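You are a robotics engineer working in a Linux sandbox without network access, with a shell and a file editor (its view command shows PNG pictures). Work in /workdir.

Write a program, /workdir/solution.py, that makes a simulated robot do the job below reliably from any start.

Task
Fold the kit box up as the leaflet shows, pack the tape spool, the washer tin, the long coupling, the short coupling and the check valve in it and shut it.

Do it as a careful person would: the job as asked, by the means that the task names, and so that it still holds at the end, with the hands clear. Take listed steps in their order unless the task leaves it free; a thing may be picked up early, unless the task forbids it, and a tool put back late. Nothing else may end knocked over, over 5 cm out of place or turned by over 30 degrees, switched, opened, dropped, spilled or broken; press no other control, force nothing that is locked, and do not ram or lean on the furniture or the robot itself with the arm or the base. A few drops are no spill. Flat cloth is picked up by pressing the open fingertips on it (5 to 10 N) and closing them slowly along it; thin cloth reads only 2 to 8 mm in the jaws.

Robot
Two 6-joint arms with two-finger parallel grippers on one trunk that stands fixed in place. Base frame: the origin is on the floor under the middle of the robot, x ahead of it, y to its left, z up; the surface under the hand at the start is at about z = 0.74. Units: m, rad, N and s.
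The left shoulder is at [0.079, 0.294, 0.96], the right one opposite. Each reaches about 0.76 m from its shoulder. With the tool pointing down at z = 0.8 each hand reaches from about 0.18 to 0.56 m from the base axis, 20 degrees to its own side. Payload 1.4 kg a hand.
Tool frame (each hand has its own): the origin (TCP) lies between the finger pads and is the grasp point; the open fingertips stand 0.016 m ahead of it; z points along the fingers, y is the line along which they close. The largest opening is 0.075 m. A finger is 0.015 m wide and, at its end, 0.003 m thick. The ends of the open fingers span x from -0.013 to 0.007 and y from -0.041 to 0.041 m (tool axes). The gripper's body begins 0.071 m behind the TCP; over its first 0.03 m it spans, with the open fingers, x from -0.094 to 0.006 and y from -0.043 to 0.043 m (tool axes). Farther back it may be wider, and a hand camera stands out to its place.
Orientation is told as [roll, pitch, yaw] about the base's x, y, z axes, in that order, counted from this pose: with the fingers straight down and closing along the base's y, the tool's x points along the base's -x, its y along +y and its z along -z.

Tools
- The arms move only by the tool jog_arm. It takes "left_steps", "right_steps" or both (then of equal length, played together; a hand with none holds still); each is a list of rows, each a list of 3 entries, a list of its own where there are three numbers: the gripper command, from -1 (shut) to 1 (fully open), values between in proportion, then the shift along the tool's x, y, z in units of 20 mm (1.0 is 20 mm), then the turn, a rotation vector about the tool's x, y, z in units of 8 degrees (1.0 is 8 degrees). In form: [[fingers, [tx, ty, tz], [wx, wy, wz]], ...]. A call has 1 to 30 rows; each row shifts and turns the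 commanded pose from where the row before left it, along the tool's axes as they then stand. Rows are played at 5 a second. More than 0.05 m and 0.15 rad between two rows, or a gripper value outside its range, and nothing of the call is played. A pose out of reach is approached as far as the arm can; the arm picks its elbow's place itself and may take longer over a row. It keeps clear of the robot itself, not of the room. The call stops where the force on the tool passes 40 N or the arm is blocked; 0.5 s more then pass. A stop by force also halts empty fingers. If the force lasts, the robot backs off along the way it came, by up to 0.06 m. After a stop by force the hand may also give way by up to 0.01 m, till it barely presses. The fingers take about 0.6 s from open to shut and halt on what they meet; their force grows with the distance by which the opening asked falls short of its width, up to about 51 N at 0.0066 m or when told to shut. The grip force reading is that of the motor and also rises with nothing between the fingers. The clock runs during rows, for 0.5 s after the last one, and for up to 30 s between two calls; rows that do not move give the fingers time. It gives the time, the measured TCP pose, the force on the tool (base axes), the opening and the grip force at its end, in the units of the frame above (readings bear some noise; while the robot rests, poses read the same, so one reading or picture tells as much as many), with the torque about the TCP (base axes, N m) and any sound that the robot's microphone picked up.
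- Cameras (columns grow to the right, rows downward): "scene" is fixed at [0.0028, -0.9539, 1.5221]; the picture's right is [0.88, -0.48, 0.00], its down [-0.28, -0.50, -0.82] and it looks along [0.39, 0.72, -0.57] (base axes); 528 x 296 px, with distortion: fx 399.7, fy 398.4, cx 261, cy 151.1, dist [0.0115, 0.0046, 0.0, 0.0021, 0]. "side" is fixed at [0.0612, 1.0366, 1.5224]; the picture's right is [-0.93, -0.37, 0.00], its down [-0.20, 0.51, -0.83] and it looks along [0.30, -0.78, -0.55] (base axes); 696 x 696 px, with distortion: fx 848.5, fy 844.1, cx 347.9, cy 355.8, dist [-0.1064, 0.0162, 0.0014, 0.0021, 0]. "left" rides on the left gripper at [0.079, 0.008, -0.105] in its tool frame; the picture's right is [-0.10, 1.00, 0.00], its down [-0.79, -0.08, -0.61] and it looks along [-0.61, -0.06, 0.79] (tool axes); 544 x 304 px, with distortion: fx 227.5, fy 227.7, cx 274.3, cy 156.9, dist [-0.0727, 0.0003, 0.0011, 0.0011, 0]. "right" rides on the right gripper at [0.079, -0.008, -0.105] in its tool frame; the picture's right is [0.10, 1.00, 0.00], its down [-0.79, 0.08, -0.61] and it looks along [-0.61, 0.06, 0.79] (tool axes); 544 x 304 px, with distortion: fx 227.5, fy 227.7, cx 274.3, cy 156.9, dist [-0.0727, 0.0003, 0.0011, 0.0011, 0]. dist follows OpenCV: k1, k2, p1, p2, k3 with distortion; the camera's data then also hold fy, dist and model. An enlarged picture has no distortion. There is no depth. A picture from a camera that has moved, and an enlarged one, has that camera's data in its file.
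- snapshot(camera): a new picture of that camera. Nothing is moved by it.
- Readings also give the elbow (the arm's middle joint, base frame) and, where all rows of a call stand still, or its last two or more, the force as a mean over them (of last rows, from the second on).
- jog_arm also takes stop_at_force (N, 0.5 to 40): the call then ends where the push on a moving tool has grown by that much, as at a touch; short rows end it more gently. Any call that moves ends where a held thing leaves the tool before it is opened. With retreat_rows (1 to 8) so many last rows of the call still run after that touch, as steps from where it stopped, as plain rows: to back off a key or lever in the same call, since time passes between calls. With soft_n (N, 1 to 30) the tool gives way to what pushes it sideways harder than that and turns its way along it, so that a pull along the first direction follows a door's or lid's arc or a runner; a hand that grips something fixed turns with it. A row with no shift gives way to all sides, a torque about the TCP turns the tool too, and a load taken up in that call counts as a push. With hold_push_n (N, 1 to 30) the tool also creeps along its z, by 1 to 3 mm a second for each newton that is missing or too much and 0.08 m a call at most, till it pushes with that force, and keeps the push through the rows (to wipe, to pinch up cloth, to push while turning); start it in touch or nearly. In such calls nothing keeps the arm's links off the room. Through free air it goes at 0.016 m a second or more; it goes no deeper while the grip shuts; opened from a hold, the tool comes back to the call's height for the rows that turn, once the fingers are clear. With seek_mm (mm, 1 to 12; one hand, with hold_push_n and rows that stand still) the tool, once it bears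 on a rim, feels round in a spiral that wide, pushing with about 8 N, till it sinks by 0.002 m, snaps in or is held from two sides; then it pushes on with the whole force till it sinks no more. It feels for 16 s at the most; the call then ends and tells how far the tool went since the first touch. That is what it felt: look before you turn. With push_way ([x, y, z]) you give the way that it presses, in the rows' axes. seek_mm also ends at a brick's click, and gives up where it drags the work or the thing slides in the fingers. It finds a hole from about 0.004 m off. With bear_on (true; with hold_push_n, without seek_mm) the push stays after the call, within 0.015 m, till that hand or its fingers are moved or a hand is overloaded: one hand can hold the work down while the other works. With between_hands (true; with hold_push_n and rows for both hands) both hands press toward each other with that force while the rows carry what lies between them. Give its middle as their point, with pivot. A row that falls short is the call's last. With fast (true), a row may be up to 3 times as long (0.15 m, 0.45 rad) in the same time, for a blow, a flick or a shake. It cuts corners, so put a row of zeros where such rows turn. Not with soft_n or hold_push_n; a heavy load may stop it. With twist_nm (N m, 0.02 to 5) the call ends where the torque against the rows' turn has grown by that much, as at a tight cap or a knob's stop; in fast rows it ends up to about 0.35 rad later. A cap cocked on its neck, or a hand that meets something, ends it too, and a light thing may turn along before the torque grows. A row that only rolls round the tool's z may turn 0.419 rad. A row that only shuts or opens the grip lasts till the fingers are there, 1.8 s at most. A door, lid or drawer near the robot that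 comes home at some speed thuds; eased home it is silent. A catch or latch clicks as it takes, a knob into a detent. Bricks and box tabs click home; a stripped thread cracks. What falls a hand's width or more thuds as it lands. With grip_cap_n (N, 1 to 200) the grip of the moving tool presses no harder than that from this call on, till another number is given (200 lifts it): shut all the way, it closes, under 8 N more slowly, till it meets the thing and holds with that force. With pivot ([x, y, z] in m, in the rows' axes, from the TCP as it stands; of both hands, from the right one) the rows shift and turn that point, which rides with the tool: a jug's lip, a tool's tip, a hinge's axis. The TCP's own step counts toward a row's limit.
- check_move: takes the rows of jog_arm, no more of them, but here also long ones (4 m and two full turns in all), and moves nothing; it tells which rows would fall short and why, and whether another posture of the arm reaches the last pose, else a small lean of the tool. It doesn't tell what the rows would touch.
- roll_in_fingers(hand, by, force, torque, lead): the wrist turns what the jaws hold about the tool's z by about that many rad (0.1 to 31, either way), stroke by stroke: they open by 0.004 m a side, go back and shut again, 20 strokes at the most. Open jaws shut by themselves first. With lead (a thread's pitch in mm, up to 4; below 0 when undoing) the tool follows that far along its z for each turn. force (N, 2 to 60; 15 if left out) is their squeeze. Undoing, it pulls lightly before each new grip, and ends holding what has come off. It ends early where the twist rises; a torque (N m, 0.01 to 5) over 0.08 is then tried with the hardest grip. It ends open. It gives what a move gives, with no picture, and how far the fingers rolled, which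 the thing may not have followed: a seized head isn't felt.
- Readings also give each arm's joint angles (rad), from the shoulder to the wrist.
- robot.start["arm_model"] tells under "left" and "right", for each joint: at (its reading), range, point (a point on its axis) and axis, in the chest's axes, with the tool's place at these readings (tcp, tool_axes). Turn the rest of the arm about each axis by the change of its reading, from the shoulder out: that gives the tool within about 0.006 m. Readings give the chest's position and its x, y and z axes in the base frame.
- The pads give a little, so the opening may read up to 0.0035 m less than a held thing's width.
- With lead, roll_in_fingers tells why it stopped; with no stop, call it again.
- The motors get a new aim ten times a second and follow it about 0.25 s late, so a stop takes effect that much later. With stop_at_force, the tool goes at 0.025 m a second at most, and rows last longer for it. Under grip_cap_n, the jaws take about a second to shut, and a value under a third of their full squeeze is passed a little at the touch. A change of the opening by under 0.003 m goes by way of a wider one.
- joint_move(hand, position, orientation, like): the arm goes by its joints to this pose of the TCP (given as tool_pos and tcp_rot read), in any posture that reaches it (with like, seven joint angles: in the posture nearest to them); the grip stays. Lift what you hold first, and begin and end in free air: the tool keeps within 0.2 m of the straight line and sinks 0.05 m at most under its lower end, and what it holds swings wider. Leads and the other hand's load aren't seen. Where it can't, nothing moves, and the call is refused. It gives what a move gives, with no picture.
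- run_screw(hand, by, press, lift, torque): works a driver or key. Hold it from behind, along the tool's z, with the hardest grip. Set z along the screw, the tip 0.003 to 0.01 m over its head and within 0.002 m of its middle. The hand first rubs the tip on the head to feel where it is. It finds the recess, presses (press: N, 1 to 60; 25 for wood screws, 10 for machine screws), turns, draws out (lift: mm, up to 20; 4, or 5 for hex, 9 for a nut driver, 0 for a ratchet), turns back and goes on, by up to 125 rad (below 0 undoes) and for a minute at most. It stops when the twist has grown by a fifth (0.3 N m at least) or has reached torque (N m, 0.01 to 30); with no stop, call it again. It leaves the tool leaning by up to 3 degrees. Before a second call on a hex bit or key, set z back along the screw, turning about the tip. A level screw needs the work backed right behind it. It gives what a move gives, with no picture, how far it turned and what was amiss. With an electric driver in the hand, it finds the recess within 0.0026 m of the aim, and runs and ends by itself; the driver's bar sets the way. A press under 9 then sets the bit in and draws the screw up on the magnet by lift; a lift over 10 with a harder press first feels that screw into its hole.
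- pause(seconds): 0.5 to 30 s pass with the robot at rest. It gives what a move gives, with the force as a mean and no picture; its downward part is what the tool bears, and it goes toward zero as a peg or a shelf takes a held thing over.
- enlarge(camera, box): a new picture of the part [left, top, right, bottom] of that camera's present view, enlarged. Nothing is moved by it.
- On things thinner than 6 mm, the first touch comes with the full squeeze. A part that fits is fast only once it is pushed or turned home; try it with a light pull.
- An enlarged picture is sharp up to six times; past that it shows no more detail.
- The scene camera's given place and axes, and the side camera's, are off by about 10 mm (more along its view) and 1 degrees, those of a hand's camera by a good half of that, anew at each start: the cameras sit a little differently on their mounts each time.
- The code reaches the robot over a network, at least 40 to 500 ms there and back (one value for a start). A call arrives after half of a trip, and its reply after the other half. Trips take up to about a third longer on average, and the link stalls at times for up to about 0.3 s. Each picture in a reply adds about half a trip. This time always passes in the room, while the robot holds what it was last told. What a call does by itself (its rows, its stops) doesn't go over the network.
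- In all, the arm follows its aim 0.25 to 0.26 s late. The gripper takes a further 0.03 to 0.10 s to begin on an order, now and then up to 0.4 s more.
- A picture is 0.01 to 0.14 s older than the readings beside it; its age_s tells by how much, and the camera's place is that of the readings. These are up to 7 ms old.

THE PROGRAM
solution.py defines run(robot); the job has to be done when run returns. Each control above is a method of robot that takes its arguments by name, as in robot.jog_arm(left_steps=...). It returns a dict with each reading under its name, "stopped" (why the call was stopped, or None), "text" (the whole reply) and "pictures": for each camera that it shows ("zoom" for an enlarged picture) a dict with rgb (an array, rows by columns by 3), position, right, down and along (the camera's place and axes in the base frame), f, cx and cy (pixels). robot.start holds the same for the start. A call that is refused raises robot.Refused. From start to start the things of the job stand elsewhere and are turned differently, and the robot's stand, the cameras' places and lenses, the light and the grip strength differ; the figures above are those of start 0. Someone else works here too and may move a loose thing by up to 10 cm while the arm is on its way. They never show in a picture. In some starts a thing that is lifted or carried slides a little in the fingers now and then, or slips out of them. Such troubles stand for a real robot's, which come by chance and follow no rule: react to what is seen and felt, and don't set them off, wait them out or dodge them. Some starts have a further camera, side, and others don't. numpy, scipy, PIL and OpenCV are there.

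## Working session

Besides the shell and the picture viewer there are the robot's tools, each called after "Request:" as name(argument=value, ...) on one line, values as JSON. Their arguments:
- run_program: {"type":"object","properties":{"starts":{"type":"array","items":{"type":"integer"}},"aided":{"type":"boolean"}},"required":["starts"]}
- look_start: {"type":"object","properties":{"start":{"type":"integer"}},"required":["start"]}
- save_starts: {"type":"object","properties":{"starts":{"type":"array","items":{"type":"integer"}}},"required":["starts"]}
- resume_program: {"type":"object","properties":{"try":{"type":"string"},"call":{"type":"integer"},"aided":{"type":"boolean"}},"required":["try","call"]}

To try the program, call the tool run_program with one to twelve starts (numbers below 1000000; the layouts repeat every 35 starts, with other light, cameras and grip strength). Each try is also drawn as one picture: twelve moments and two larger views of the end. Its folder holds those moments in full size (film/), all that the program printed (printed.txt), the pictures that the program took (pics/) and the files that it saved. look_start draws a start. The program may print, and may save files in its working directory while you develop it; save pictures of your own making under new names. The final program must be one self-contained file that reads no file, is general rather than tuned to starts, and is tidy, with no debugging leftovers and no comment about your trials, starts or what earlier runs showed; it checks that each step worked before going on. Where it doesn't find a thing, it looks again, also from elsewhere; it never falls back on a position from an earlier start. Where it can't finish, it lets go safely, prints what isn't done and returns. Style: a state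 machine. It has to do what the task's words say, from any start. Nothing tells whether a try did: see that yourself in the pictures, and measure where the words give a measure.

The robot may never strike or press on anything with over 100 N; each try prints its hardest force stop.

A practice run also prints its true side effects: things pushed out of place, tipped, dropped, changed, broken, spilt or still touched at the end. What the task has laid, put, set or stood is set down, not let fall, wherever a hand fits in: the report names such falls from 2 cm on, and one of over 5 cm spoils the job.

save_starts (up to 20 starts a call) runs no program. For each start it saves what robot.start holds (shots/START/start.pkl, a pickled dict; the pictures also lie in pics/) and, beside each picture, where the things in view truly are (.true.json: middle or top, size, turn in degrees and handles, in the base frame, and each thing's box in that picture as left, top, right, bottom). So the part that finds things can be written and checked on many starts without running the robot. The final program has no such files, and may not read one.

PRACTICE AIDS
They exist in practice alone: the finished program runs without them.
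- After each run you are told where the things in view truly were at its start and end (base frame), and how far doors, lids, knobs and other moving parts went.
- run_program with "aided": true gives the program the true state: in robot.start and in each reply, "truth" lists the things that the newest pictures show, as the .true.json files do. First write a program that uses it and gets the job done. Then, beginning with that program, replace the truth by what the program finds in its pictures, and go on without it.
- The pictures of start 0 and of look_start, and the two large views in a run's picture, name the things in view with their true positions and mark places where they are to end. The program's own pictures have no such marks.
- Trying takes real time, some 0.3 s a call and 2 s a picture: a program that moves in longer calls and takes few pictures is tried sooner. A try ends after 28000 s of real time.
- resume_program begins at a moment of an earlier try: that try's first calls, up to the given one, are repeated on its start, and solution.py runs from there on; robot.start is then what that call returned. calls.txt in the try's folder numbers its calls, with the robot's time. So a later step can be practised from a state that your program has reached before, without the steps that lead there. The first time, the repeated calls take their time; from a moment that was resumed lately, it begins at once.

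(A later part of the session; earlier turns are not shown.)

```bash
cd /workdir && cut -c1-420 runs/003_start0/printed.txt | head -48; cat runs/003_start0/calls.txt | head -5
```

```text
clock: 0.9
left_tool_pos: [0.349, 0.1835, 0.9511]
left_tcp_rot: [-0.021, -0.009, -0.009]
left_force: [-0.1, 0.3, 0.1]
left_mean force: [0.15, 0.0, -0.24]
left_ft_torque: [-0.01, -0.01, 0.01]
left_opening: 0.0749
left_gripper_force: 0.0
left_joint angles: [0.33, 0.3, 0.0, 1.593, 1.234, 1.553, 0.321]
left_elbow: [0.153, 0.268, 1.212]
right_tool_pos: [0.3571, -0.1762, 0.9499]
right_tcp_rot: [-0.009, -0.016, 0.014]
right_force: [0.6, -0.7, 0.2]
right_mean force: [0.13, -0.09, -0.01]
right_ft_torque: [0.0, 0.01, -0.02]
right_opening: 0.0749
right_gripper_force: 0.1
right_joint angles: [0.356, 0.342, 0.0, 1.539, 1.248, 1.585, 0.344]
right_elbow: [0.162, -0.262, 1.2091]
left joints allow a turn about the tool's z of: [2.443, -1.745]
chest position: [0.0001, -0.0, 0.96]
chest axes: [[1.0, 0.0, 0.0], [0.0, 1.0, 0.0], [0.0, 0.0, 1.0]]
zero 0.9 [0.349, 0.1835, 0.9511] [-0.021, -0.009, -0.009] [-0.1, 0.3, 0.1] [0.33, 0.3, 0.0, 1.593, 1.234, 1.553, 0.321] 0.0749 [] None 0.5
zero 1.9 [0.349, 0.1835, 0.9512] [-0.021, -0.009, -0.009] [-0.4, -0.3, -0.2] [0.33, 0.3, 0.0, 1.593, 1.234, 1.553, 0.321] 0.0749 [] None 1.0
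down2 2.8 [0.3491, 0.1835, 0.9511] [-0.021, -0.009, -0.009] [1.8, -0.5, 1.1] [0.328, 0.3, 0.0, 1.593, 1.234, 1.553, 0.321] 0.0749 [] None 1.5
down2 3.8 [0.349, 0.1833, 0.951] [-0.021, -0.009, -0.009] [1.7, -0.5, 1.1] [0.33, 0.3, 0.0, 1.593, 1.232, 1.553, 0.321] 0.0749 [] None 2.1
down2 4.8 [0.3484, 0.1837, 0.9494] [-0.021, -0.005, -0.008] [2.3, 0.3, 1.2] [0.33, 0.3, 0.0, 1.599, 1.23, 1.553, 0.321] 0.0749 [] None 2.6
down2 5.7 [0.3482, 0.1832, 0.9476] [-0.021, -0.007, -0.01] [2.6, -0.4, 2.8] [0.332, 0.3, 0.0, 1.606, 1.222, 1.553, 0.321] 0.0749 [] None 3.1
up2 6.7 [0.3486, 0.1835, 0.9476] [-0.021, -0.008, -0.008] [1.9, -0.3, 0.7] [0.33, 0.3, 0.0, 1.606, 1.222, 1.553, 0.321] 0.0749 [] None 3.9
up2 7.7 [0.3485, 0.1836, 0.9476] [-0.021, -0.007, -0.008] [0.0, 0.5, 1.0] [0.33, 0.3, 0.0, 1.606, 1.222, 1.553, 0.321] 0.0749 [] None 4.3
up2 8.7 [0.3482, 0.1833, 0.9477] [-0.021, -0.007, -0.01] [-0.2, -0.1, -1.1] [0.33, 0.3, 0.0, 1.606, 1.222, 1.553, 0.321] 0.0749 [] None 4.9
up2 9.7 [0.3482, 0.1836, 0.9478] [-0.021, -0.007, -0.008] [-1.1, 0.1, -1.5] [0.33, 0.3, 0.0, 1.606, 1.223, 1.553, 0.321] 0.0749 [] None 5.4
up2 10.6 [0.3479, 0.1837, 0.948] [-0.021, -0.005, -0.009] [-3.2, 0.8, -3.4] [0.33, 0.3, 0.0, 1.606, 1.225, 1.553, 0.321] 0.0749 [] None 5.9
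up2 11.6 [0.3482, 0.1836, 0.9495] [-0.021, -0.005, -0.009] [-3.0, 1.2, -3.1] [0.33, 0.3, 0.0, 1.599, 1.232, 1.553, 0.321] 0.0749 [] None 6.4
up2 12.6 [0.3481, 0.1837, 0.9509] [-0.021, -0.004, -0.009] [-2.9, 0.6, -2.3] [0.33, 0.3, 0.0, 1.592, 1.239, 1.553, 0.321] 0.0749 [] None 7.3
up2 13.5 [0.3481, 0.1837, 0.9524] [-0.021, -0.004, -0.009] [-2.4, 0.3, -2.1] [0.33, 0.3, 0.0, 1.587, 1.244, 1.553, 0.321] 0.0749 [] None 7.9
y2 14.5 [0.3482, 0.1848, 0.9531] [-0.019, -0.004, -0.007] [-2.3, 0.1, -1.5] [0.326, 0.3, 0.0, 1.585, 1.248, 1.553, 0.319] 0.0749 [] None 8.4
y2 15.5 [0.3483, 0.1851, 0.9532] [-0.019, -0.004, -0.007] [-0.8, 0.2, -2.9] [0.325, 0.3, 0.0, 1.585, 1.248, 1.553, 0.319] 0.0749 [] None 8.8
y2 16.4 [0.3492, 0.1861, 0.953] [-0.021, -0.005, -0.003] [-1.0, -0.3, -0.8] [0.321, 0.3, 0.0, 1.585, 1.246, 1.553, 0.318] 0.0749 [] None 9.3
y2 17.4 [0.35, 0.1884, 0.9532] [-0.021, -0.005, -0.003] [1.0, -1.1, -1.4] [0.314, 0.3, 0.0, 1.585, 1.246, 1.553, 0.311] 0.0749 [] None 9.8
-y2 18.4 [0.3499, 0.1884, 0.9533] [-0.021, -0.005, -0.003] [0.6, -0.7, -1.9] [0.314, 0.3, 0.0, 1.585, 1.248, 1.553, 0.311] 0.0749 [] None 10.5
-y2 19.4 [0.3495, 0.1875, 0.9533] [-0.021, -0.005, -0.007] [-0.1, -1.2, -0.8] [0.318, 0.3, 0.0, 1.585, 1.246, 1.553, 0.311] 0.0749 [] None 11.0
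-y2 20.3 [0.3495, 0.1867, 0.9536] [-0.021, -0.005, -0.009] [-2.0, 0.9, -1.2] [0.319, 0.3, 0.0, 1.583, 1.248, 1.553, 0.311] 0.0749 [] None 11.4
-y2 21.3 [0.3494, 0.1862, 0.9537] [-0.021, -0.005, -0.009] [-2.6, 1.2, -1.6] [0.321, 0.3, 0.0, 1.583, 1.248, 1.553, 0.312] 0.0749 [] None 11.9
down40 22.5 [0.3462, 0.186, 0.928] [-0.021, -0.007, -0.014] [0.5, 1.9, 2.1] [0.326, 0.3, 0.0, 1.684, 1.143, 1.553, 0.312] 0.0749 [] None 12.5
up40 23.6 [0.3537, 0.1835, 0.954] [-0.026, -0.025, -0.014] [-2.5, 1.8, -1.2] [0.326, 0.3, 0.0, 1.578, 1.232, 1.553, 0.312] 0.0749 [] None 13.6
{'stopped': None, 'text': 'left hand would fall short: row 1 (row 1: joint 4 at its end (1 is at the shoulder); short by 0.49 m and 0.0 rad; no clear posture reaches the last pose from here)', 'left hand would fall short': 'row 1 (row 1: joint 4 at its end (1 is at the shoulder); short by 0.49 m and 0.0 rad; no clear posture reaches the last pose from here)', 'truth': [{'name': 'kit box', 'centre': [0.442, -0.006, 0.
Traceback (most recent call last):
1 0.9 s jog_arm
2 1.9 s jog_arm
3 2.8 s jog_arm
4 3.8 s jog_arm
5 4.8 s jog_arm
```

```bash
mkdir -p /workdir/dev && cd /workdir && cat > dev/util.py <<'EOF'
import json,numpy as np,cv2,pickle
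from PIL import Image
np.set_printoptions(precision=3,suppress=True,linewidth=200)
def load(path):
    c=json.load(open(path.replace('.png','.json'))); c['rgb']=np.array(Image.open(path).convert('RGB')); return c
def tile(ims,n,path,scale=1):
    ims=[np.array(Image.open(i).convert('RGB')) if isinstance(i,str) else i for i in ims]
    if scale!=1: ims=[cv2.resize(i,None,fx=scale,fy=scale,interpolation=cv2.INTER_AREA if scale<1 else cv2.INTER_CUBIC) for i in ims]
    h=max(i.shape[0] for i in ims); w=max(i.shape[1] for i in ims)
    W=np.zeros((h*((len(ims)+n-1)//n),w*n,3),np.uint8)
    for k,i in enumerate(ims): W[h*(k//n):h*(k//n)+i.shape[0],w*(k%n):w*(k%n)+i.shape[1]]=i
    Image.fromarray(W).save(path)
EOF
cat > /tmp/r.py <<'EOF'
import sys; sys.path.insert(0,'dev')
from util import *
c=load('runs/002_start0/pics/007_zoom.png')
R=np.array([c['right'],c['down'],c['along']]); p=np.array(c['position'])
s=2.6
Y,X=np.meshgrid(np.arange(-215,345,1/s),np.arange(-175,175,1/s))
P=np.stack([X/1000+.442,Y/1000-.006,X*0+.743],-1)
d=(P-p)@R.T
im=cv2.remap(c['rgb'],(c['cx']+c['f']*d[...,0]/d[...,2]).astype('f'),(c['cy']+c['f']*d[...,1]/d[...,2]).astype('f'),cv2.INTER_CUBIC)
Image.fromarray(im).save('/tmp/o.png'); print({k:v for k,v in c.items() if k!='rgb'})
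EOF
python3 /tmp/r.py
```

```text
{'position': [0.0612, 1.0366, 1.5224], 'right': [-0.9308, -0.3655, 0.0], 'down': [-0.202, 0.5143, -0.8335], 'along': [0.3047, -0.7758, -0.5525], 'f': 2081.1, 'cx': 368.2, 'cy': 187.8, 'age_s': 0.044}
```

View /tmp/o.png

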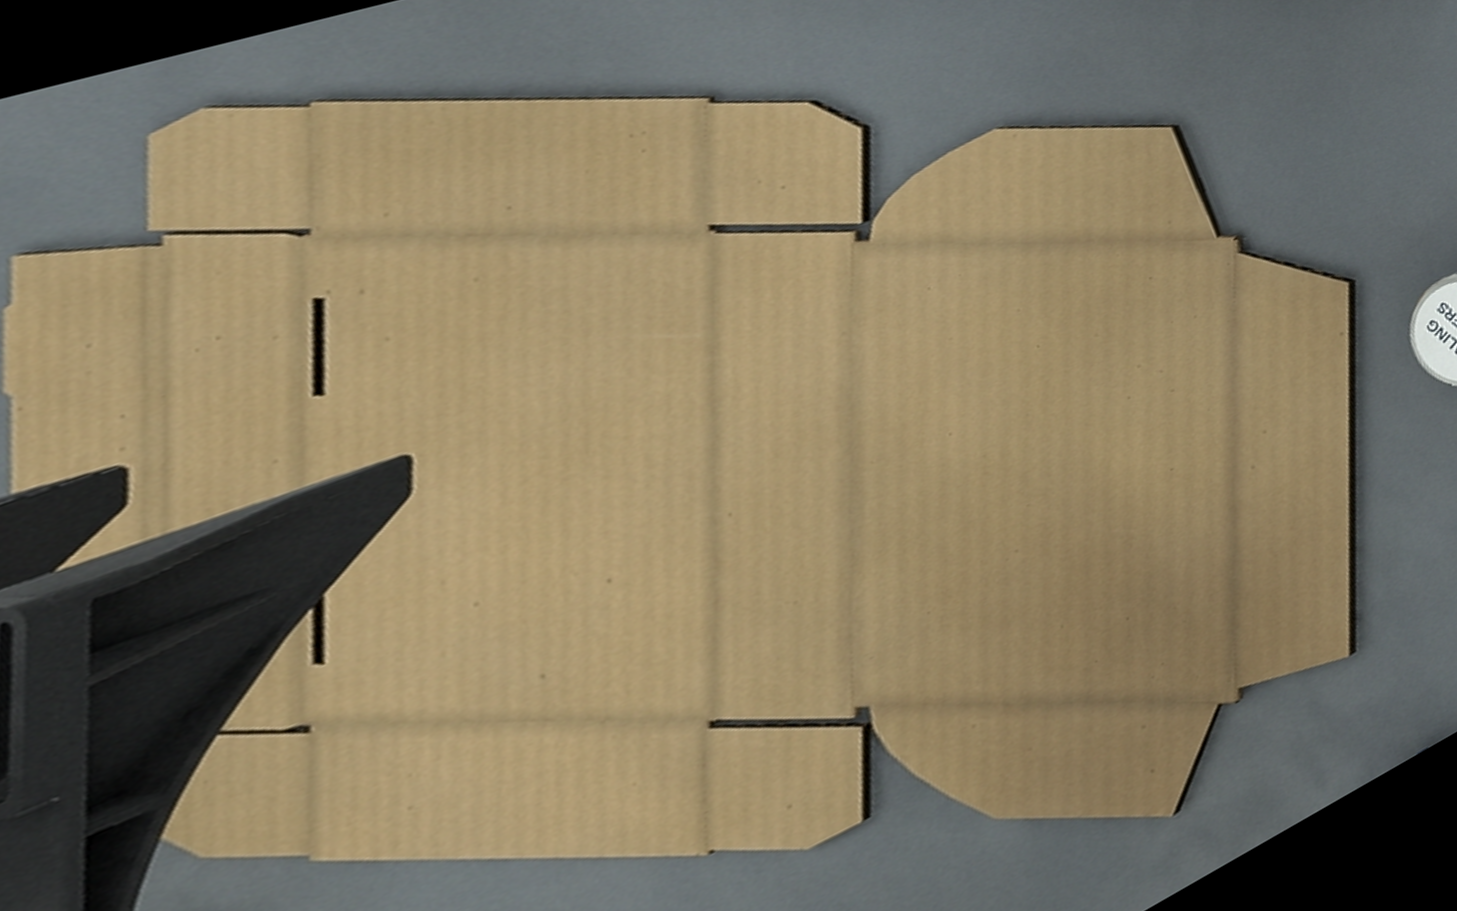

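```bash
cd /workdir && cat > dev/lib0.py <<'EOF'
import numpy as np, time, pickle, cv2
from scipy.spatial.transform import Rotation as Rot
np.set_printoptions(precision=4,suppress=True,linewidth=200)
R0=np.diag([-1.,1,-1])
LOGF=open('log.txt','w')
def log(*a): print(*a,file=LOGF,flush=True)
def rv(v): return cv2.Rodrigues(np.asarray(v,float))[0]
def vr(R): return Rot.from_matrix(R).as_rotvec()
def T_(p=(0,0,0),R=np.eye(3)):
    T=np.eye(4); T[:3,:3]=R; T[:3,3]=p; return T
def inv(T): return T_(-T[:3,:3].T@T[:3,3],T[:3,:3].T)
def rpy(r,p,y): return Rot.from_euler('xyz',[r,p,y],degrees=True).as_matrix()@R0
def lerp(A,B,t): return T_(A[:3,3]+(B[:3,3]-A[:3,3])*t, A[:3,:3]@rv(vr(A[:3,:3].T@B[:3,:3])*t))
J6=[0,1,3,4,5,6]
class Kin:
    def __init__(s,start,h):
        m=start['arm_model'][h]; c=np.array([0,0,0.96])
        s.q0=np.array(m['at'])[J6]; s.rng=np.array(m['range'])[J6]
        s.pt=np.array(m['point'])[J6]+c; a=np.array(m['axis'])[J6]; s.ax=a/np.linalg.norm(a,axis=1)[:,None]
        s.T0=T_(np.array(m['tcp'])+c,Rot.from_matrix(np.array(m['tool_axes']).T).as_matrix())
    def fk(s,q,jac=False):
        R=np.eye(3); p=np.zeros(3); A=[];P=[]
        for i in range(6):
            A.append(R@s.ax[i]); P.append(R@s.pt[i]+p)
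            Ri=rv(s.ax[i]*(q[i]-s.q0[i])); p=p+R@(s.pt[i]-Ri@s.pt[i]); R=R@Ri
        T=T_(p,R)@s.T0
        if not jac: return T
        A=np.array(A);P=np.array(P)
        return T,np.vstack([np.cross(A,T[:3,3]-P).T,A.T]),P
    def ik(s,T,q):
        q=np.array(q,float)
        for it in range(60):
            C,J,_=s.fk(q,True); e=np.r_[T[:3,3]-C[:3,3],vr(T[:3,:3]@C[:3,:3].T)]
            if np.abs(e).max()<1e-6: break
            d=np.linalg.solve(J.T@J+1e-5*np.eye(6),J.T@e); q=np.clip(q+d/max(1,np.abs(d).max()/0.3),s.rng[:,0],s.rng[:,1])
        return q,np.abs(e).max()
class Bot:
    def __init__(s,robot):
        s.robot=robot; s.r=robot.start; s.kin={h:Kin(robot.start,h) for h in('left','right')}
        s.cmd={h:s.pose(h) for h in s.kin}; s.grip={h:1. for h in s.kin}; s.rec=[]; s.cams=robot.start['pictures']
    def pose(s,h): return T_(s.r[h+'_tool_pos'],Rot.from_euler('xyz',s.r[h+'_tcp_rot']).as_matrix()@R0)
    def q(s,h): return np.array(s.r[h+'_joint angles'])[J6]
    def play(s,paths,**kw):
        n=max(len(p) for p in paths.values())
        for k in range(0,n,30):
            a={}
            for h,p in paths.items():
                rows=[]
                for i in range(k,min(n,k+30)):
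                    T=p[min(i,len(p)-1)]; D=inv(s.cmd[h])@T; s.cmd[h]=T
                    rows.append([float(s.grip[h]),(D[:3,3]/0.02).tolist(),(np.degrees(vr(D[:3,:3]))/8).tolist()])
                a[h+'_steps']=rows
            s.r=s.robot.jog_arm(**a,**kw)
            s.rec.append(dict(kind='move',cmd=dict(s.cmd),r={k:v for k,v in s.r.items() if k not in('pictures',)}))
            if s.r['stopped']: log('STOP',s.r['stopped']); return False
        return True
    def line(s,A,B,step=0.025,turn=0.11):
        n=int(max(1,np.ceil(np.linalg.norm(A[:3,3]-B[:3,3])/step),np.ceil(np.linalg.norm(vr(A[:3,:3].T@B[:3,:3]))/turn)))
        return [lerp(A,B,(i+1)/n) for i in range(n)]
    def go(s,step=0.025,**t): return s.play({h:s.line(s.cmd[h],T,step) for h,T in t.items()})
    def keep(s,r,cam):
        p=list(r['pictures'].values())[0]
        s.rec.append(dict(kind='pic',cam=cam,pic=p,r={k:v for k,v in r.items() if k not in('pictures',)})); s.last=r; return p
    def snap(s,cam): return s.keep(s.robot.snapshot(camera=cam),cam)
    def enlarge(s,cam,box): return s.keep(s.robot.enlarge(camera=cam,box=box),cam)
    def zoom(s,cam,P,half):
        c=s.cams[cam]; d=np.array(P)-c['position']; z=d@c['along']; H,W=c['rgb'].shape[:2]
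        u=c['cx']+c['f']*(d@c['right'])/z; v=c['cy']+c['f']*(d@c['down'])/z; e=half*c['f']/z; ew=e*W/H
        u=np.clip(u,ew,W-ew); v=np.clip(v,e,H-e)
        return s.enlarge(cam,[int(u-ew),int(v-e),int(u+ew),int(v+e)])
    def save(s): pickle.dump(dict(start=s.robot.start,rec=s.rec),open('rec.pkl','wb'))
EOF
cat > dev/e1.py <<'EOF'
def run(robot):
    b=Bot(robot)
    try:
        b.go(left=T_([0.2,0.5,1.0],rpy(0,0,20)),right=T_([0.2,-0.55,1.0],rpy(0,0,-20)))
        b.zoom('side',[0.4,-0.05,0.74],0.3); b.zoom('scene',[0.4,-0.05,0.74],0.19)
        c=b.cams['side']; P=np.array([0.5,0.05,1.05]); w=P-c['position']; w/=np.linalg.norm(w)
        side=np.cross(w,[0,0,1]); side/=np.linalg.norm(side); z=-side
        for k,R in enumerate([np.c_[np.cross(w,z),w,z],np.c_[-w,np.cross(z,-w),z],np.c_[np.cross(-w,z),-w,z],np.c_[w,np.cross(z,w),z]]):
            T=T_(P,R); q,e=b.kin['left'].ik(T,b.q('left')); log(k,q,e)
            if e>1e-3: continue
            q0=b.kin['left'].ik(b.cmd['left'],b.q('left'))[0]; n=int(np.abs(q-q0).sum()/0.09)+1
            b.play({'left':[b.kin['left'].fk(q0+(q-q0)*(i+1)/n) for i in range(n)]})
            T=b.pose('left'); log(b.q('left'))
            b.zoom('side',(T@[-0.01,0,-0.11,1])[:3],0.17); b.zoom('side',(T@[-0.03,0,-0.035,1])[:3],0.075)
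            b.grip['left']=-1; b.go(left=b.cmd['left']); b.zoom('side',(T@[-0.03,0,-0.035,1])[:3],0.075)
            b.enlarge('left',[220,110,330,200]); b.grip['left']=1
        log(b.snap('left').keys(), b.last['text'], b.last.keys())
    finally: b.save()
EOF
cat dev/lib0.py dev/e1.py > solution.py
```

```text
(no output)
```

Request:
run_program(starts=[13], aided=true)

```text
start 13: the program ran to its end; ended at 6 s after 4 calls; force stops 0; side effects: none; picture: runs/004_start13/film.png
truly, at the start (base frame, m): kit box middle [0.398, -0.116, 0.741], turned 0.0 degrees; tape spool middle [0.275, 0.282, 0.748], turned 92.0 degrees; kit box inside top [0.398, -0.114, 0.743], turned 0.0 degrees; washer tin middle [0.341, 0.249, 0.75], turned -176.0 degrees; long coupling middle [0.299, -0.309, 0.761], turned 121.0 degrees; short coupling middle [0.243, -0.447, 0.754], turned 141.0 degrees; check valve middle [0.304, -0.366, 0.752], turned -172.0 degrees; kit box left front ear middle [0.28, -0.217, 0.741], turned to 0.0 degrees (shut 90.0, open 0.0); kit box inner wall middle [0.397, -0.275, 0.741], turned to 0.0 degrees (shut 90.0, open 0.0); kit box wall top middle [0.397, -0.247, 0.741], turned to 0.0 degrees (shut 90.0, open 0.0); kit box front wall middle [0.397, -0.218, 0.741], turned to 0.0 degrees (shut 90.0, open 0.0); kit box left side middle [0.281, -0.115, 0.741], turned to -0.0 degrees (shut 90.0, open 0.0); kit box right front ear middle [0.515, -0.219, 0.741], turned to -0.0 degrees (shut 90.0, open 0.0); kit box lid flap middle [0.4, 0.176, 0.741], turned to 0.0 degrees (shut 90.0, open 0.0); kit box right side middle [0.515, -0.116, 0.742], turned to -0.0 degrees (shut 90.0, open 0.0); kit box left back ear middle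 [0.282, -0.013, 0.741], turned to 0.0 degrees (shut 90.0, open 0.0)
truly, at the end (base frame, m): kit box middle [0.398, -0.116, 0.741], turned 0.0 degrees; tape spool middle [0.275, 0.282, 0.748], turned 92.0 degrees; kit box inside top [0.398, -0.114, 0.743], turned 0.0 degrees; washer tin middle [0.341, 0.249, 0.75], turned -176.0 degrees; long coupling middle [0.299, -0.309, 0.761], turned 121.0 degrees; short coupling middle [0.243, -0.447, 0.754], turned 141.0 degrees; check valve middle [0.304, -0.366, 0.752], turned -172.0 degrees; kit box inner wall middle [0.397, -0.275, 0.741], turned to 0.0 degrees (shut 90.0, open 0.0); kit box left front ear middle [0.28, -0.217, 0.741], turned to 0.0 degrees (shut 90.0, open 0.0); kit box wall top middle [0.397, -0.247, 0.741], turned to 0.0 degrees (shut 90.0, open 0.0)
truly, parts that move: kit box left front ear turns from 90 (shut) to 0 (open) degrees: 0 at the start, 0 to 0 on the way, 0 at the end; kit box inner wall turns from 90 (shut) to 0 (open) degrees: 0 at the start, 0 to 0 on the way, 0 at the end; kit box wall top turns from 90 (shut) to 0 (open) degrees: 0 at the start, 0 to 0 on the way, 0 at the end; kit box front wall turns from 90 (shut) to 0 (open) degrees: 0 at the start, 0 to 0 on the way, 0 at the end; kit box left side turns from 90 (shut) to 0 (open) degrees: -0 at the start, -0 to -0 on the way, -0 at the end; kit box right front ear turns from 90 (shut) to 0 (open) degrees: -0 at the start, -0 to -0 on the way, -0 at the end; kit box lid flap turns from 90 (shut) to 0 (open) degrees: 0 at the start, 0 to 0 on the way, 0 at the end; kit box right side turns from 90 (shut) to 0 (open) degrees: -0 at the start, -0 to -0 on the way, -0 at the end
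```

```bash
cd /workdir && ls runs/004_start13 runs/004_start13/pics; cat runs/004_start13/log.txt; python3 -c "
import sys; sys.path.insert(0,'dev')
from util import *
d='runs/004_start13/pics/'
tile([d+'000_side.png',d+'002_zoom.png'],2,'/tmp/o.png')"
```

```text
runs/004_start13:
calls.txt
film
film.png
log.txt
pics
printed.txt
rec.pkl
solution.py

runs/004_start13/pics:
000_left.json
000_left.png
000_right.json
000_right.png
000_scene.json
000_scene.png
000_side.json
000_side.png
002_zoom.json
002_zoom.png
003_zoom.json
003_zoom.png
004_left.json
004_left.png
0 [ 0.1804  1.3903  0.0965  1.5359  0.1166 -0.3397] 1.1534119961434544
1 [0.1774 1.301  0.3349 1.5345 0.12   0.9535] 1.46366771150367
2 [ 0.2157  1.1355  0.4304  1.4695  0.0349 -2.0595] 0.12143053010968831
3 [ 0.1984  1.2001  0.1379  1.5359  0.0925 -2.0595] 1.4522428545503068
dict_keys(['position', 'right', 'down', 'along', 'f', 'cx', 'cy', 'fy', 'dist', 'model', 'age_s', 'rgb']) taken dict_keys(['stopped', 'text', 'taken', 'truth', 'pictures'])
```

View /tmp/o.png

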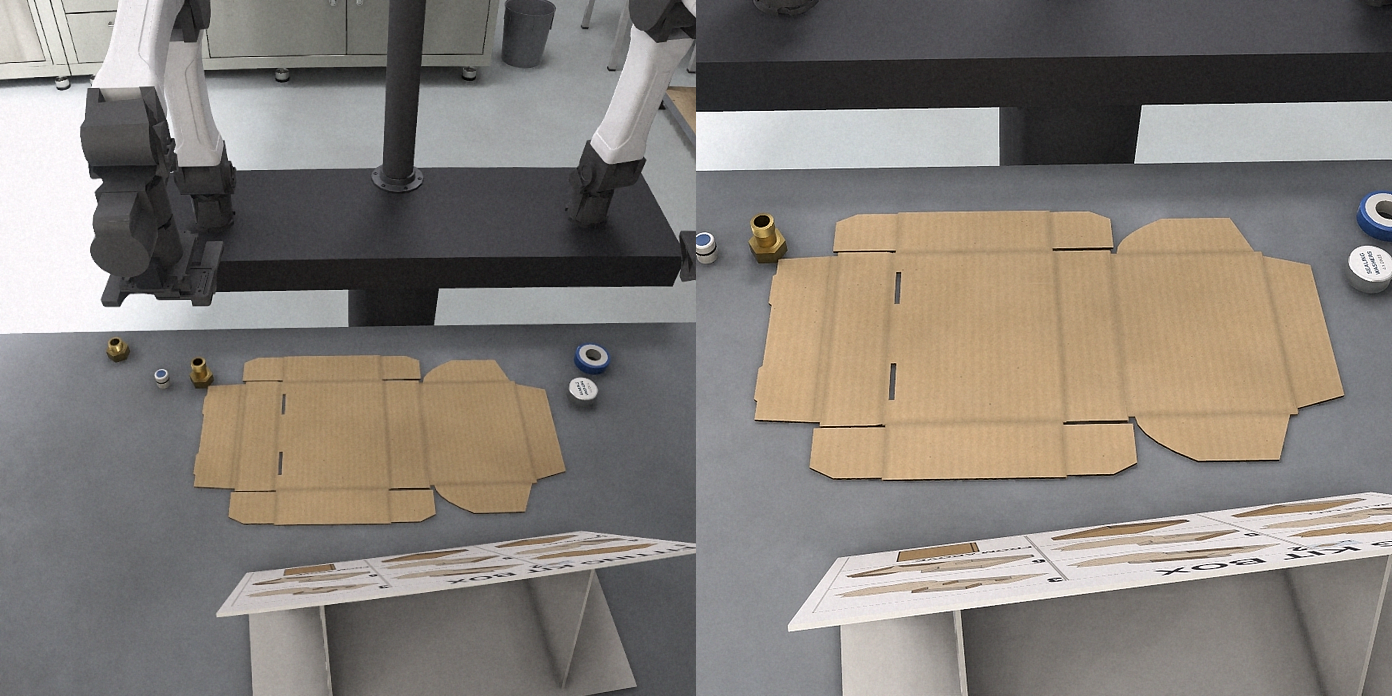

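```bash
cd /workdir && cat > /tmp/r.py <<'EOF'
import sys; sys.path.insert(0,'dev')
from util import *
from scipy.ndimage import gaussian_filter1d
from scipy.signal import find_peaks
c=load('runs/004_start13/pics/002_zoom.png')
R=np.array([c['right'],c['down'],c['along']]); p=np.array(c['position'])
K=np.array([[c['f'],0,c['cx']],[0,c['f'],c['cy']],[0,0,1]])
H=K@R@np.array([[1e-3,0,.398-p[0]],[0,1e-3,-.116-p[1]],[0,0,.743-p[2]]])
g=c['rgb'].astype('f').mean(2)
def samp(im,X,Y,H):
    d=np.stack([X,Y,X*0+1],-1)@H.T
    return cv2.remap(im,(d[...,0]/d[...,2]).astype('f'),(d[...,1]/d[...,2]).astype('f'),cv2.INTER_CUBIC)
from scipy.optimize import least_squares
cre=[('x',s*91.5,y) for s in(-1,1) for y in(-40,0,45)]+[('x',s*86.9,y) for s in(-1,1) for y in(190,230)]+[('y',v,x) for v in(76.5,127.5,270.5) for x in(-55,0,55)]+[('y',-76.5,0)]
for w in (16,6,4):
    obs=[]
    for k,v,o in cre:
        t=np.arange(-w,w,.1); A,B=np.meshgrid(v+t,o+np.arange(-15,15,.5))
        pr=gaussian_filter1d((samp(g,A,B,H) if k=='x' else samp(g,B,A,H)).mean(0),15); m=v+t[pr.argmin()]
        u=H@([m,o,1] if k=='x' else [o,m,1]); obs.append(u/u[2])
    def mk(x): return K@cv2.Rodrigues(x[:3])[0]@R@np.array([[1e-3,0,.398-p[0]+x[3]],[0,1e-3,-.116-p[1]+x[4]],[0,0,.743-p[2]+x[5]]])
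    def res(x):
        Hi=np.linalg.inv(mk(x)); return np.r_[[(Hi@u)['xy'.index(k)]/(Hi@u)[2]-v for (k,v,o),u in zip(cre,obs)],x*10]
    s=least_squares(res,np.zeros(6),loss='soft_l1'); H=mk(s.x); print(s.x,s.fun)
s=5
for name,(y0,y1) in dict(a=(-195,90),b=(50,335)).items():
    Y,X=np.meshgrid(np.arange(y0,y1,1/s),np.arange(20,150,1/s))
    im=samp(c['rgb'],X,Y,H).copy()
    for y in range(-190,340,10):
        u=int((y-y0)*s); cv2.putText(im,str(y),(u-14,12),0,0.4,(255,255,0))
        for x in range(30,150,10): cv2.circle(im,(u,(x-20)*s),1,(255,0,0),-1)
    for x in range(30,150,10): cv2.putText(im,str(x),(0,(x-20)*s+4),0,0.4,(255,255,0))
    globals()[name]=im
tile([a,b],1,'/tmp/o.png')
EOF
python3 /tmp/r.py; sed -i 's/z=-side/z=side/; s/P=np.array(\[0.5,0.05,1.05\])/P=np.array([0.5,-0.03,1.05])/' dev/e1.py; cat dev/lib0.py dev/e1.py > solution.py
```

```text
[ 0.002  0.007  0.007 -0.005 -0.002  0.006] [ 0.161 -0.031 -0.075  0.161 -0.429  0.122  0.345 -0.342  0.43  -0.357 -0.289  0.259  0.113  0.353  0.708 -0.424 -0.014 -0.14  -0.167 -0.301  0.015  0.066  0.074 -0.045 -0.023  0.06 ]
[ 0.002  0.007  0.007 -0.004 -0.003  0.005] [ 0.153  0.048 -0.158  0.163 -0.444  0.147  0.319 -0.286  0.42  -0.387 -0.338  0.185  0.309  0.462  0.689 -0.585 -0.045 -0.01  -0.274 -0.337  0.024  0.071  0.075 -0.038 -0.027  0.054]
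[ 0.002  0.007  0.007 -0.004 -0.003  0.005] [ 0.187 -0.01  -0.106  0.216 -0.484  0.116  0.306 -0.292  0.417 -0.383 -0.3    0.209  0.319  0.502  0.711 -0.579 -0.003 -0.094 -0.284 -0.409  0.024  0.074  0.074 -0.039 -0.031  0.054]
```

View /tmp/o.png

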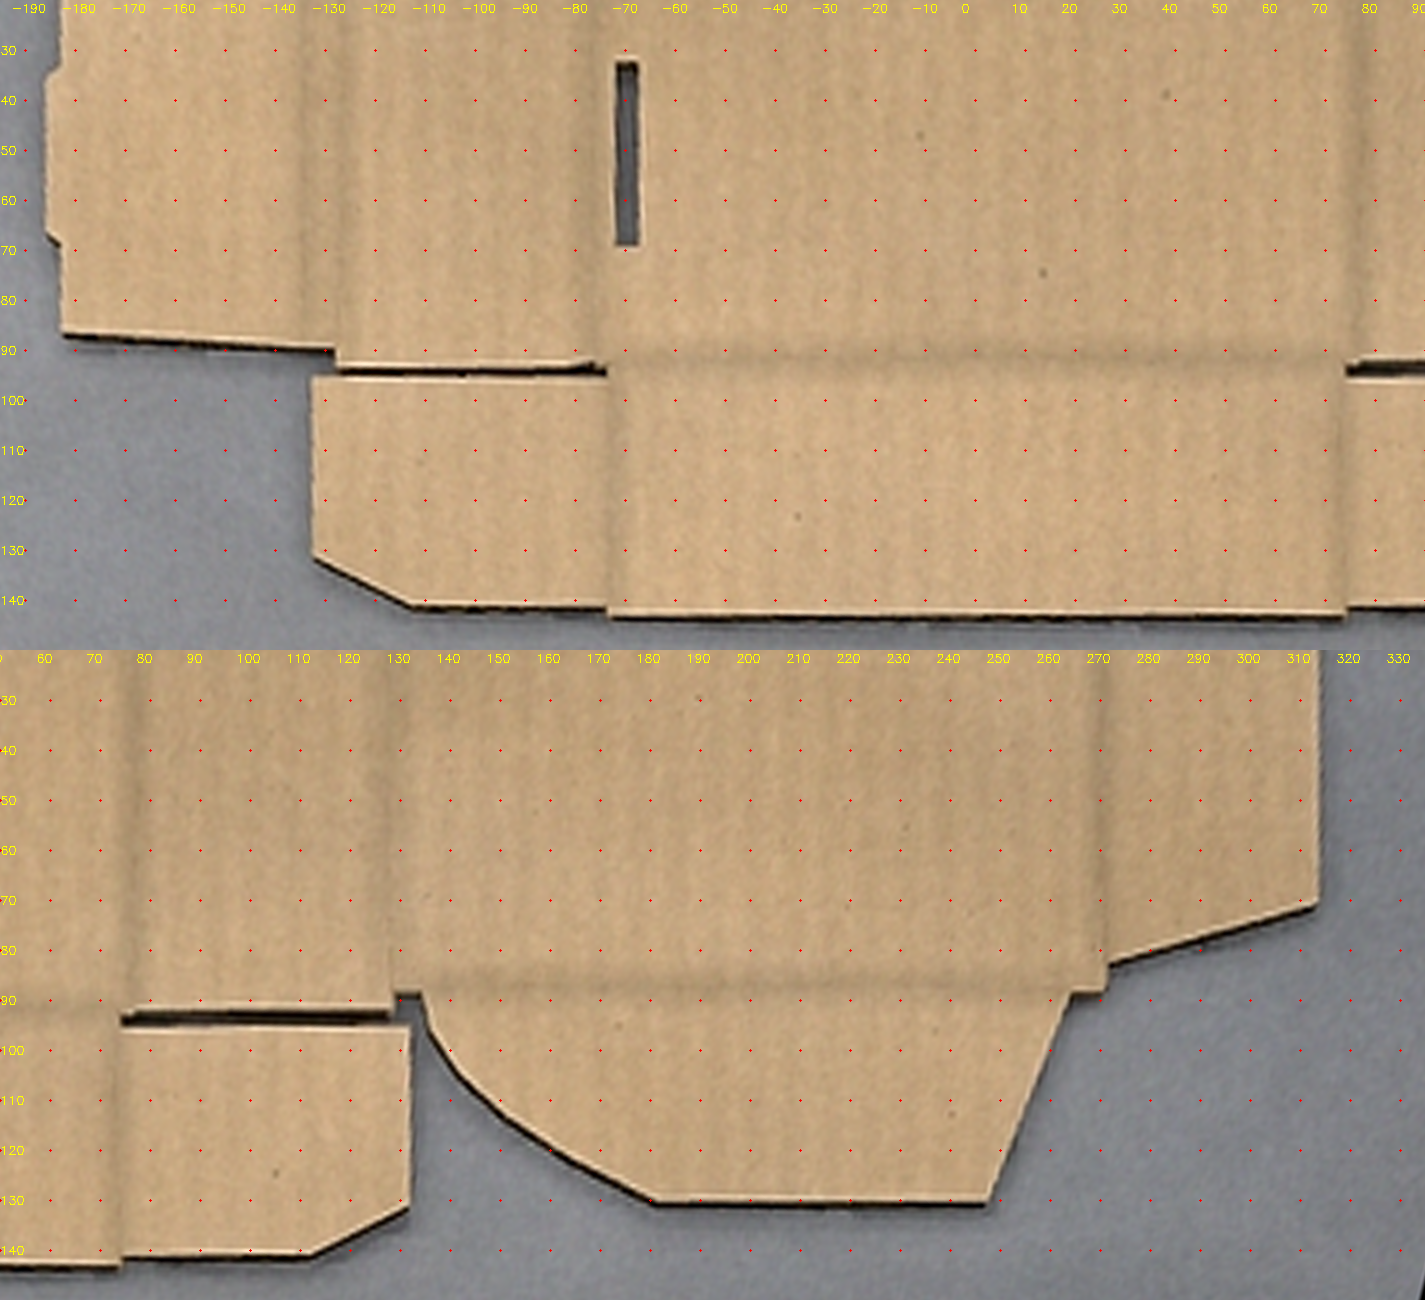

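Request:
run_program(starts=[13])

```text
start 13: the program ran to its end; ended at 6 s after 4 calls; force stops 0; side effects: none; picture: runs/005_start13/film.png
truly, at the start (base frame, m): kit box middle [0.398, -0.116, 0.741], turned 0.0 degrees; tape spool middle [0.275, 0.282, 0.748], turned 92.0 degrees; kit box inside top [0.398, -0.114, 0.743], turned 0.0 degrees; washer tin middle [0.341, 0.249, 0.75], turned -176.0 degrees; long coupling middle [0.299, -0.309, 0.761], turned 121.0 degrees; short coupling middle [0.243, -0.447, 0.754], turned 141.0 degrees; check valve middle [0.304, -0.366, 0.752], turned -172.0 degrees; kit box left front ear middle [0.28, -0.217, 0.741], turned to 0.0 degrees (shut 90.0, open 0.0); kit box inner wall middle [0.397, -0.275, 0.741], turned to 0.0 degrees (shut 90.0, open 0.0); kit box wall top middle [0.397, -0.247, 0.741], turned to 0.0 degrees (shut 90.0, open 0.0); kit box front wall middle [0.397, -0.218, 0.741], turned to 0.0 degrees (shut 90.0, open 0.0); kit box left side middle [0.281, -0.115, 0.741], turned to -0.0 degrees (shut 90.0, open 0.0); kit box right front ear middle [0.515, -0.219, 0.741], turned to -0.0 degrees (shut 90.0, open 0.0); kit box lid flap middle [0.4, 0.176, 0.741], turned to 0.0 degrees (shut 90.0, open 0.0); kit box right side middle [0.515, -0.116, 0.742], turned to -0.0 degrees (shut 90.0, open 0.0); kit box left back ear middle [0.282, -0.013, 0.741], turned to 0.0 degrees (shut 90.0, open 0.0)
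truly, at the end (base frame, m): kit box middle [0.398, -0.116, 0.741], turned 0.0 degrees; tape spool middle [0.275, 0.282, 0.748], turned 92.0 degrees; kit box inside top [0.398, -0.114, 0.743], turned 0.0 degrees; washer tin middle [0.341, 0.249, 0.75], turned -176.0 degrees; long coupling middle [0.299, -0.309, 0.761], turned 121.0 degrees; short coupling middle [0.243, -0.447, 0.754], turned 141.0 degrees; check valve middle [0.304, -0.366, 0.752], turned -172.0 degrees; kit box inner wall middle [0.397, -0.275, 0.741], turned to 0.0 degrees (shut 90.0, open 0.0); kit box left front ear middle [0.28, -0.217, 0.741], turned to 0.0 degrees (shut 90.0, open 0.0); kit box wall top middle [0.397, -0.247, 0.741], turned to 0.0 degrees (shut 90.0, open 0.0)
truly, parts that move: kit box left front ear turns from 90 (shut) to 0 (open) degrees: 0 at the start, 0 to 0 on the way, 0 at the end; kit box inner wall turns from 90 (shut) to 0 (open) degrees: 0 at the start, 0 to 0 on the way, 0 at the end; kit box wall top turns from 90 (shut) to 0 (open) degrees: 0 at the start, 0 to 0 on the way, 0 at the end; kit box front wall turns from 90 (shut) to 0 (open) degrees: 0 at the start, 0 to 0 on the way, 0 at the end; kit box left side turns from 90 (shut) to 0 (open) degrees: -0 at the start, -0 to -0 on the way, -0 at the end; kit box right front ear turns from 90 (shut) to 0 (open) degrees: -0 at the start, -0 to -0 on the way, -0 at the end; kit box lid flap turns from 90 (shut) to 0 (open) degrees: 0 at the start, 0 to 0 on the way, 0 at the end; kit box right side turns from 90 (shut) to 0 (open) degrees: -0 at the start, -0 to -0 on the way, -0 at the end
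```

```bash
cd /workdir && cat runs/005_start13/log.txt | head -4
cat > /tmp/k.py <<'EOF'
import os; os.chdir('/tmp')
exec(open('/workdir/dev/lib0.py').read())
st=pickle.load(open('/workdir/shots/13/start.pkl','rb'))
k=Kin(st,'left'); c=st['pictures']['side']
rng=np.random.default_rng(0)
for P in ([0.45,-0.05,1.0],[0.5,0,1.0],[0.4,-0.1,0.98]):
  P=np.array(P); w=P-c['position']; w/=np.linalg.norm(w)
  s=np.cross(w,[0,0,1]); s/=np.linalg.norm(s); d=np.cross(w,s)
  for a in (0,30,60,90):
    z=-s*np.cos(np.radians(a))+d*np.sin(np.radians(a))
    out=[]
    for R in [np.c_[np.cross(w,z),w,z],np.c_[-w,np.cross(z,-w),z],np.c_[np.cross(-w,z),-w,z],np.c_[w,np.cross(z,w),z]]:
        q,e=min((k.ik(T_(P,R),k.q0+rng.normal(0,.4,6)) for i in range(5)),key=lambda x:x[1]); out.append(q.round(1) if e<1e-3 else None)
    print(P,a,z.round(2),out)
EOF
python3 /tmp/k.py
```

```text
0 [0.9309 1.3665 0.0349 1.5359 3.0845 2.0595] 0.7786177848869291
1 [ 0.7355  1.3261  0.1292  1.5359  2.2165 -0.4809] 1.3794627062809524
2 [0.7837 1.1204 0.466  1.397  2.4864 0.7445] 1.2323164748484539
3 [0.853  1.0699 0.3349 1.4337 2.6869 2.0595] 1.163291477538565
[ 0.45 -0.05  1.  ] 0 [-0.11 -0.99  0.  ] [None, None, array([ 0.4,  0.5,  2. , -0.9,  0.3, -0.8]), array([ 0.4,  0.7,  1.7, -0.8,  0.3,  0.8])]
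[ 0.45 -0.05  1.  ] 30 [ 0.27 -0.9  -0.34] [array([ 0.5,  0.5,  1.9, -0.3,  0.8,  1.9]), None, array([ 0.6,  0.3,  2. , -0.2,  0.9, -1.2]), array([ 0.5,  0.4,  1.7, -0.1,  0.8,  0.4])]
[ 0.45 -0.05  1.  ] 60 [ 0.57 -0.57 -0.59] [array([0.6, 0.3, 1.9, 0. , 1.4, 1.9]), None, array([ 0.8,  0.3,  1.7,  0.2,  1.6, -1.1]), array([0.7, 0.3, 1.6, 0.3, 1.5, 0.4])]
[ 0.45 -0.05  1.  ] 90 [ 0.73 -0.08 -0.68] [None, None, array([ 1. ,  0.6,  1.2,  0.7,  2.2, -0.9]), array([0.8, 0.5, 1.2, 0.7, 2.1, 0.6])]
[0.5 0.  1. ] 0 [-0.22 -0.97  0.  ] [None, None, array([ 0.3,  0.7,  1.8, -0.8,  0.1, -0.9]), array([ 0.3,  0.9,  1.4, -0.6,  0.1,  0.7])]
[0.5 0.  1. ] 30 [ 0.17 -0.93 -0.33] [array([ 0.3,  0.6,  1.6, -0. ,  0.6,  1.6]), None, array([ 0.4,  0.4,  1.8, -0. ,  0.7, -1.4]), array([0.3, 0.5, 1.5, 0.1, 0.6, 0.1])]
[0.5 0.  1. ] 60 [ 0.53 -0.63 -0.56] [array([0.4, 0.4, 1.8, 0.1, 1.2, 1.7]), None, array([ 0.6,  0.3,  1.8,  0.1,  1.3, -1.3]), array([0.5, 0.4, 1.6, 0.3, 1.3, 0.2])]
[0.5 0.  1. ] 90 [ 0.74 -0.17 -0.65] [array([0.6, 0.3, 1.7, 0.3, 1.9, 1.8]), None, array([ 0.8,  0.5,  1.5,  0.4,  2. , -1.2]), array([0.7, 0.5, 1.4, 0.5, 1.9, 0.3])]
[ 0.4  -0.1   0.98] 0 [-0.01 -1.    0.  ] [None, None, array([ 0.6,  0.5,  2.1, -1.1,  0.6, -0.8]), array([ 0.6,  0.6,  1.9, -0.9,  0.6,  0.8])]
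[ 0.4  -0.1   0.98] 30 [ 0.35 -0.87 -0.35] [None, None, array([ 0.8,  0.3,  2.1, -0.4,  1.2, -1. ]), array([ 0.7,  0.3,  1.9, -0.3,  1.1,  0.5])]
[ 0.4  -0.1   0.98] 60 [ 0.61 -0.51 -0.61] [None, None, array([ 1. ,  0.4,  1.7,  0.2,  1.8, -0.9]), array([0.9, 0.3, 1.7, 0.2, 1.7, 0.6])]
[ 0.4  -0.1   0.98] 90 [ 0.71 -0.01 -0.7 ] [None, None, array([ 1.1,  0.8,  0.9,  1. ,  2.3, -0.6]), array([1. , 0.7, 1. , 0.9, 2.2, 0.8])]
```

```bash
cd /workdir && cat >> dev/lib0.py <<'EOF'
    def jgo(s,h,T,step=0.07):
        k=s.kin[h]; q0=k.ik(s.cmd[h],s.q(h))[0]; q,e=k.ik(T,q0)
        if e>1e-3: return False
        n=2
        while True:
            P=[k.fk(q0+(q-q0)*i/n) for i in range(n+1)]
            if all(len(s.line(a,c,0.03,0.12))==1 for a,c in zip(P,P[1:])): break
            n+=1
        return s.play({h:P[1:]})
EOF
cat > dev/e1.py <<'EOF'
def run(robot):
    b=Bot(robot)
    try:
        park=dict(left=T_([0.2,0.5,1.0],rpy(0,0,20)),right=T_([0.2,-0.55,1.0],rpy(0,0,-20)))
        b.go(right=park['right'])
        c=b.cams['side']; P=np.array([0.48,0.0,1.0]); w=P-c['position']; w/=np.linalg.norm(w)
        s=np.cross(w,[0,0,1]); s/=np.linalg.norm(s); d=np.cross(w,s); z=-s*.866+d*.5; z/=np.linalg.norm(z)
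        for k,R in enumerate([np.c_[np.cross(-w,z),-w,z],np.c_[w,np.cross(z,w),z],np.c_[np.cross(w,z),w,z]]):
            if not b.jgo('left',T_(P,R)): log('no',k); continue
            T=b.pose('left'); log(b.q('left'))
            b.zoom('side',(T@[-0.01,0,-0.1,1])[:3],0.16); b.zoom('side',(T@[-0.03,0,-0.035,1])[:3],0.075)
            b.grip['left']=-1; b.go(left=b.cmd['left']); b.zoom('side',(T@[-0.03,0,-0.035,1])[:3],0.075)
            b.enlarge('left',[220,110,330,200]); b.grip['left']=1
        rng=np.random.default_rng(1)
        for h,sg in(('left',1),('right',-1)):
            n=0
            while n<22:
                R=rpy(rng.uniform(-30,30)-sg*10,rng.uniform(-20,25),rng.uniform(-70,70)-sg*30)
                P=np.array([0.38+rng.uniform(-.08,.06),-0.06+rng.uniform(-.12,.14),rng.uniform(.83,.9)])
                if b.jgo(h,T_(P,R)): n+=1; b.snap(h)
            b.jgo(h,park[h])
    finally: b.save()
EOF
cat dev/lib0.py dev/e1.py > solution.py
```

```text
(no output)
```

Request:
run_program(starts=[13], aided=true)

```text
start 13: the program ran to its end; ended at 187 s after 110 calls; force stops 0; side effects: none; picture: runs/006_start13/film.png
truly, at the start (base frame, m): kit box middle [0.398, -0.116, 0.741], turned 0.0 degrees; tape spool middle [0.275, 0.282, 0.748], turned 92.0 degrees; kit box inside top [0.398, -0.114, 0.743], turned 0.0 degrees; washer tin middle [0.341, 0.249, 0.75], turned -176.0 degrees; long coupling middle [0.299, -0.309, 0.761], turned 121.0 degrees; short coupling middle [0.243, -0.447, 0.754], turned 141.0 degrees; check valve middle [0.304, -0.366, 0.752], turned -172.0 degrees; kit box left front ear middle [0.28, -0.217, 0.741], turned to 0.0 degrees (shut 90.0, open 0.0); kit box inner wall middle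 [0.397, -0.275, 0.741], turned to 0.0 degrees (shut 90.0, open 0.0); kit box wall top middle [0.397, -0.247, 0.741], turned to 0.0 degrees (shut 90.0, open 0.0); kit box front wall middle [0.397, -0.218, 0.741], turned to 0.0 degrees (shut 90.0, open 0.0); kit box left side middle [0.281, -0.115, 0.741], turned to -0.0 degrees (shut 90.0, open 0.0); kit box right front ear middle [0.515, -0.219, 0.741], turned to -0.0 degrees (shut 90.0, open 0.0); kit box lid flap middle [0.4, 0.176, 0.741], turned to 0.0 degrees (shut 90.0, open 0.0); kit box right side middle [0.515, -0.116, 0.742], turned to -0.0 degrees (shut 90.0, open 0.0); kit box left back ear middle [0.282, -0.013, 0.741], turned to 0.0 degrees (shut 90.0, open 0.0)
truly, at the end (base frame, m): kit box middle [0.398, -0.116, 0.741], turned 0.0 degrees; tape spool middle [0.275, 0.282, 0.748], turned 92.0 degrees; kit box inside top [0.398, -0.114, 0.743], turned 0.0 degrees; washer tin middle [0.341, 0.249, 0.75], turned -176.0 degrees; long coupling middle [0.299, -0.309, 0.761], turned 121.0 degrees; short coupling middle [0.243, -0.447, 0.754], turned 141.0 degrees; check valve middle [0.304, -0.366, 0.752], turned -172.0 degrees; kit box inner wall middle [0.397, -0.275, 0.741], turned to 0.0 degrees (shut 90.0, open 0.0); kit box left front ear middle [0.28, -0.217, 0.741], turned to 0.0 degrees (shut 90.0, open 0.0); kit box wall top middle [0.397, -0.247, 0.741], turned to 0.0 degrees (shut 90.0, open 0.0)
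truly, parts that move: kit box left front ear turns from 90 (shut) to 0 (open) degrees: 0 at the start, 0 to 0 on the way, 0 at the end; kit box inner wall turns from 90 (shut) to 0 (open) degrees: 0 at the start, 0 to 0 on the way, 0 at the end; kit box wall top turns from 90 (shut) to 0 (open) degrees: 0 at the start, 0 to 0 on the way, 0 at the end; kit box front wall turns from 90 (shut) to 0 (open) degrees: 0 at the start, 0 to 0 on the way, 0 at the end; kit box left side turns from 90 (shut) to 0 (open) degrees: -0 at the start, -0 to -0 on the way, -0 at the end; kit box right front ear turns from 90 (shut) to 0 (open) degrees: -0 at the start, -0 to -0 on the way, -0 at the end; kit box lid flap turns from 90 (shut) to 0 (open) degrees: 0 at the start, 0 to 0 on the way, 0 at the end; kit box right side turns from 90 (shut) to 0 (open) degrees: -0 at the start, -0 to -0 on the way, -0 at the end
```

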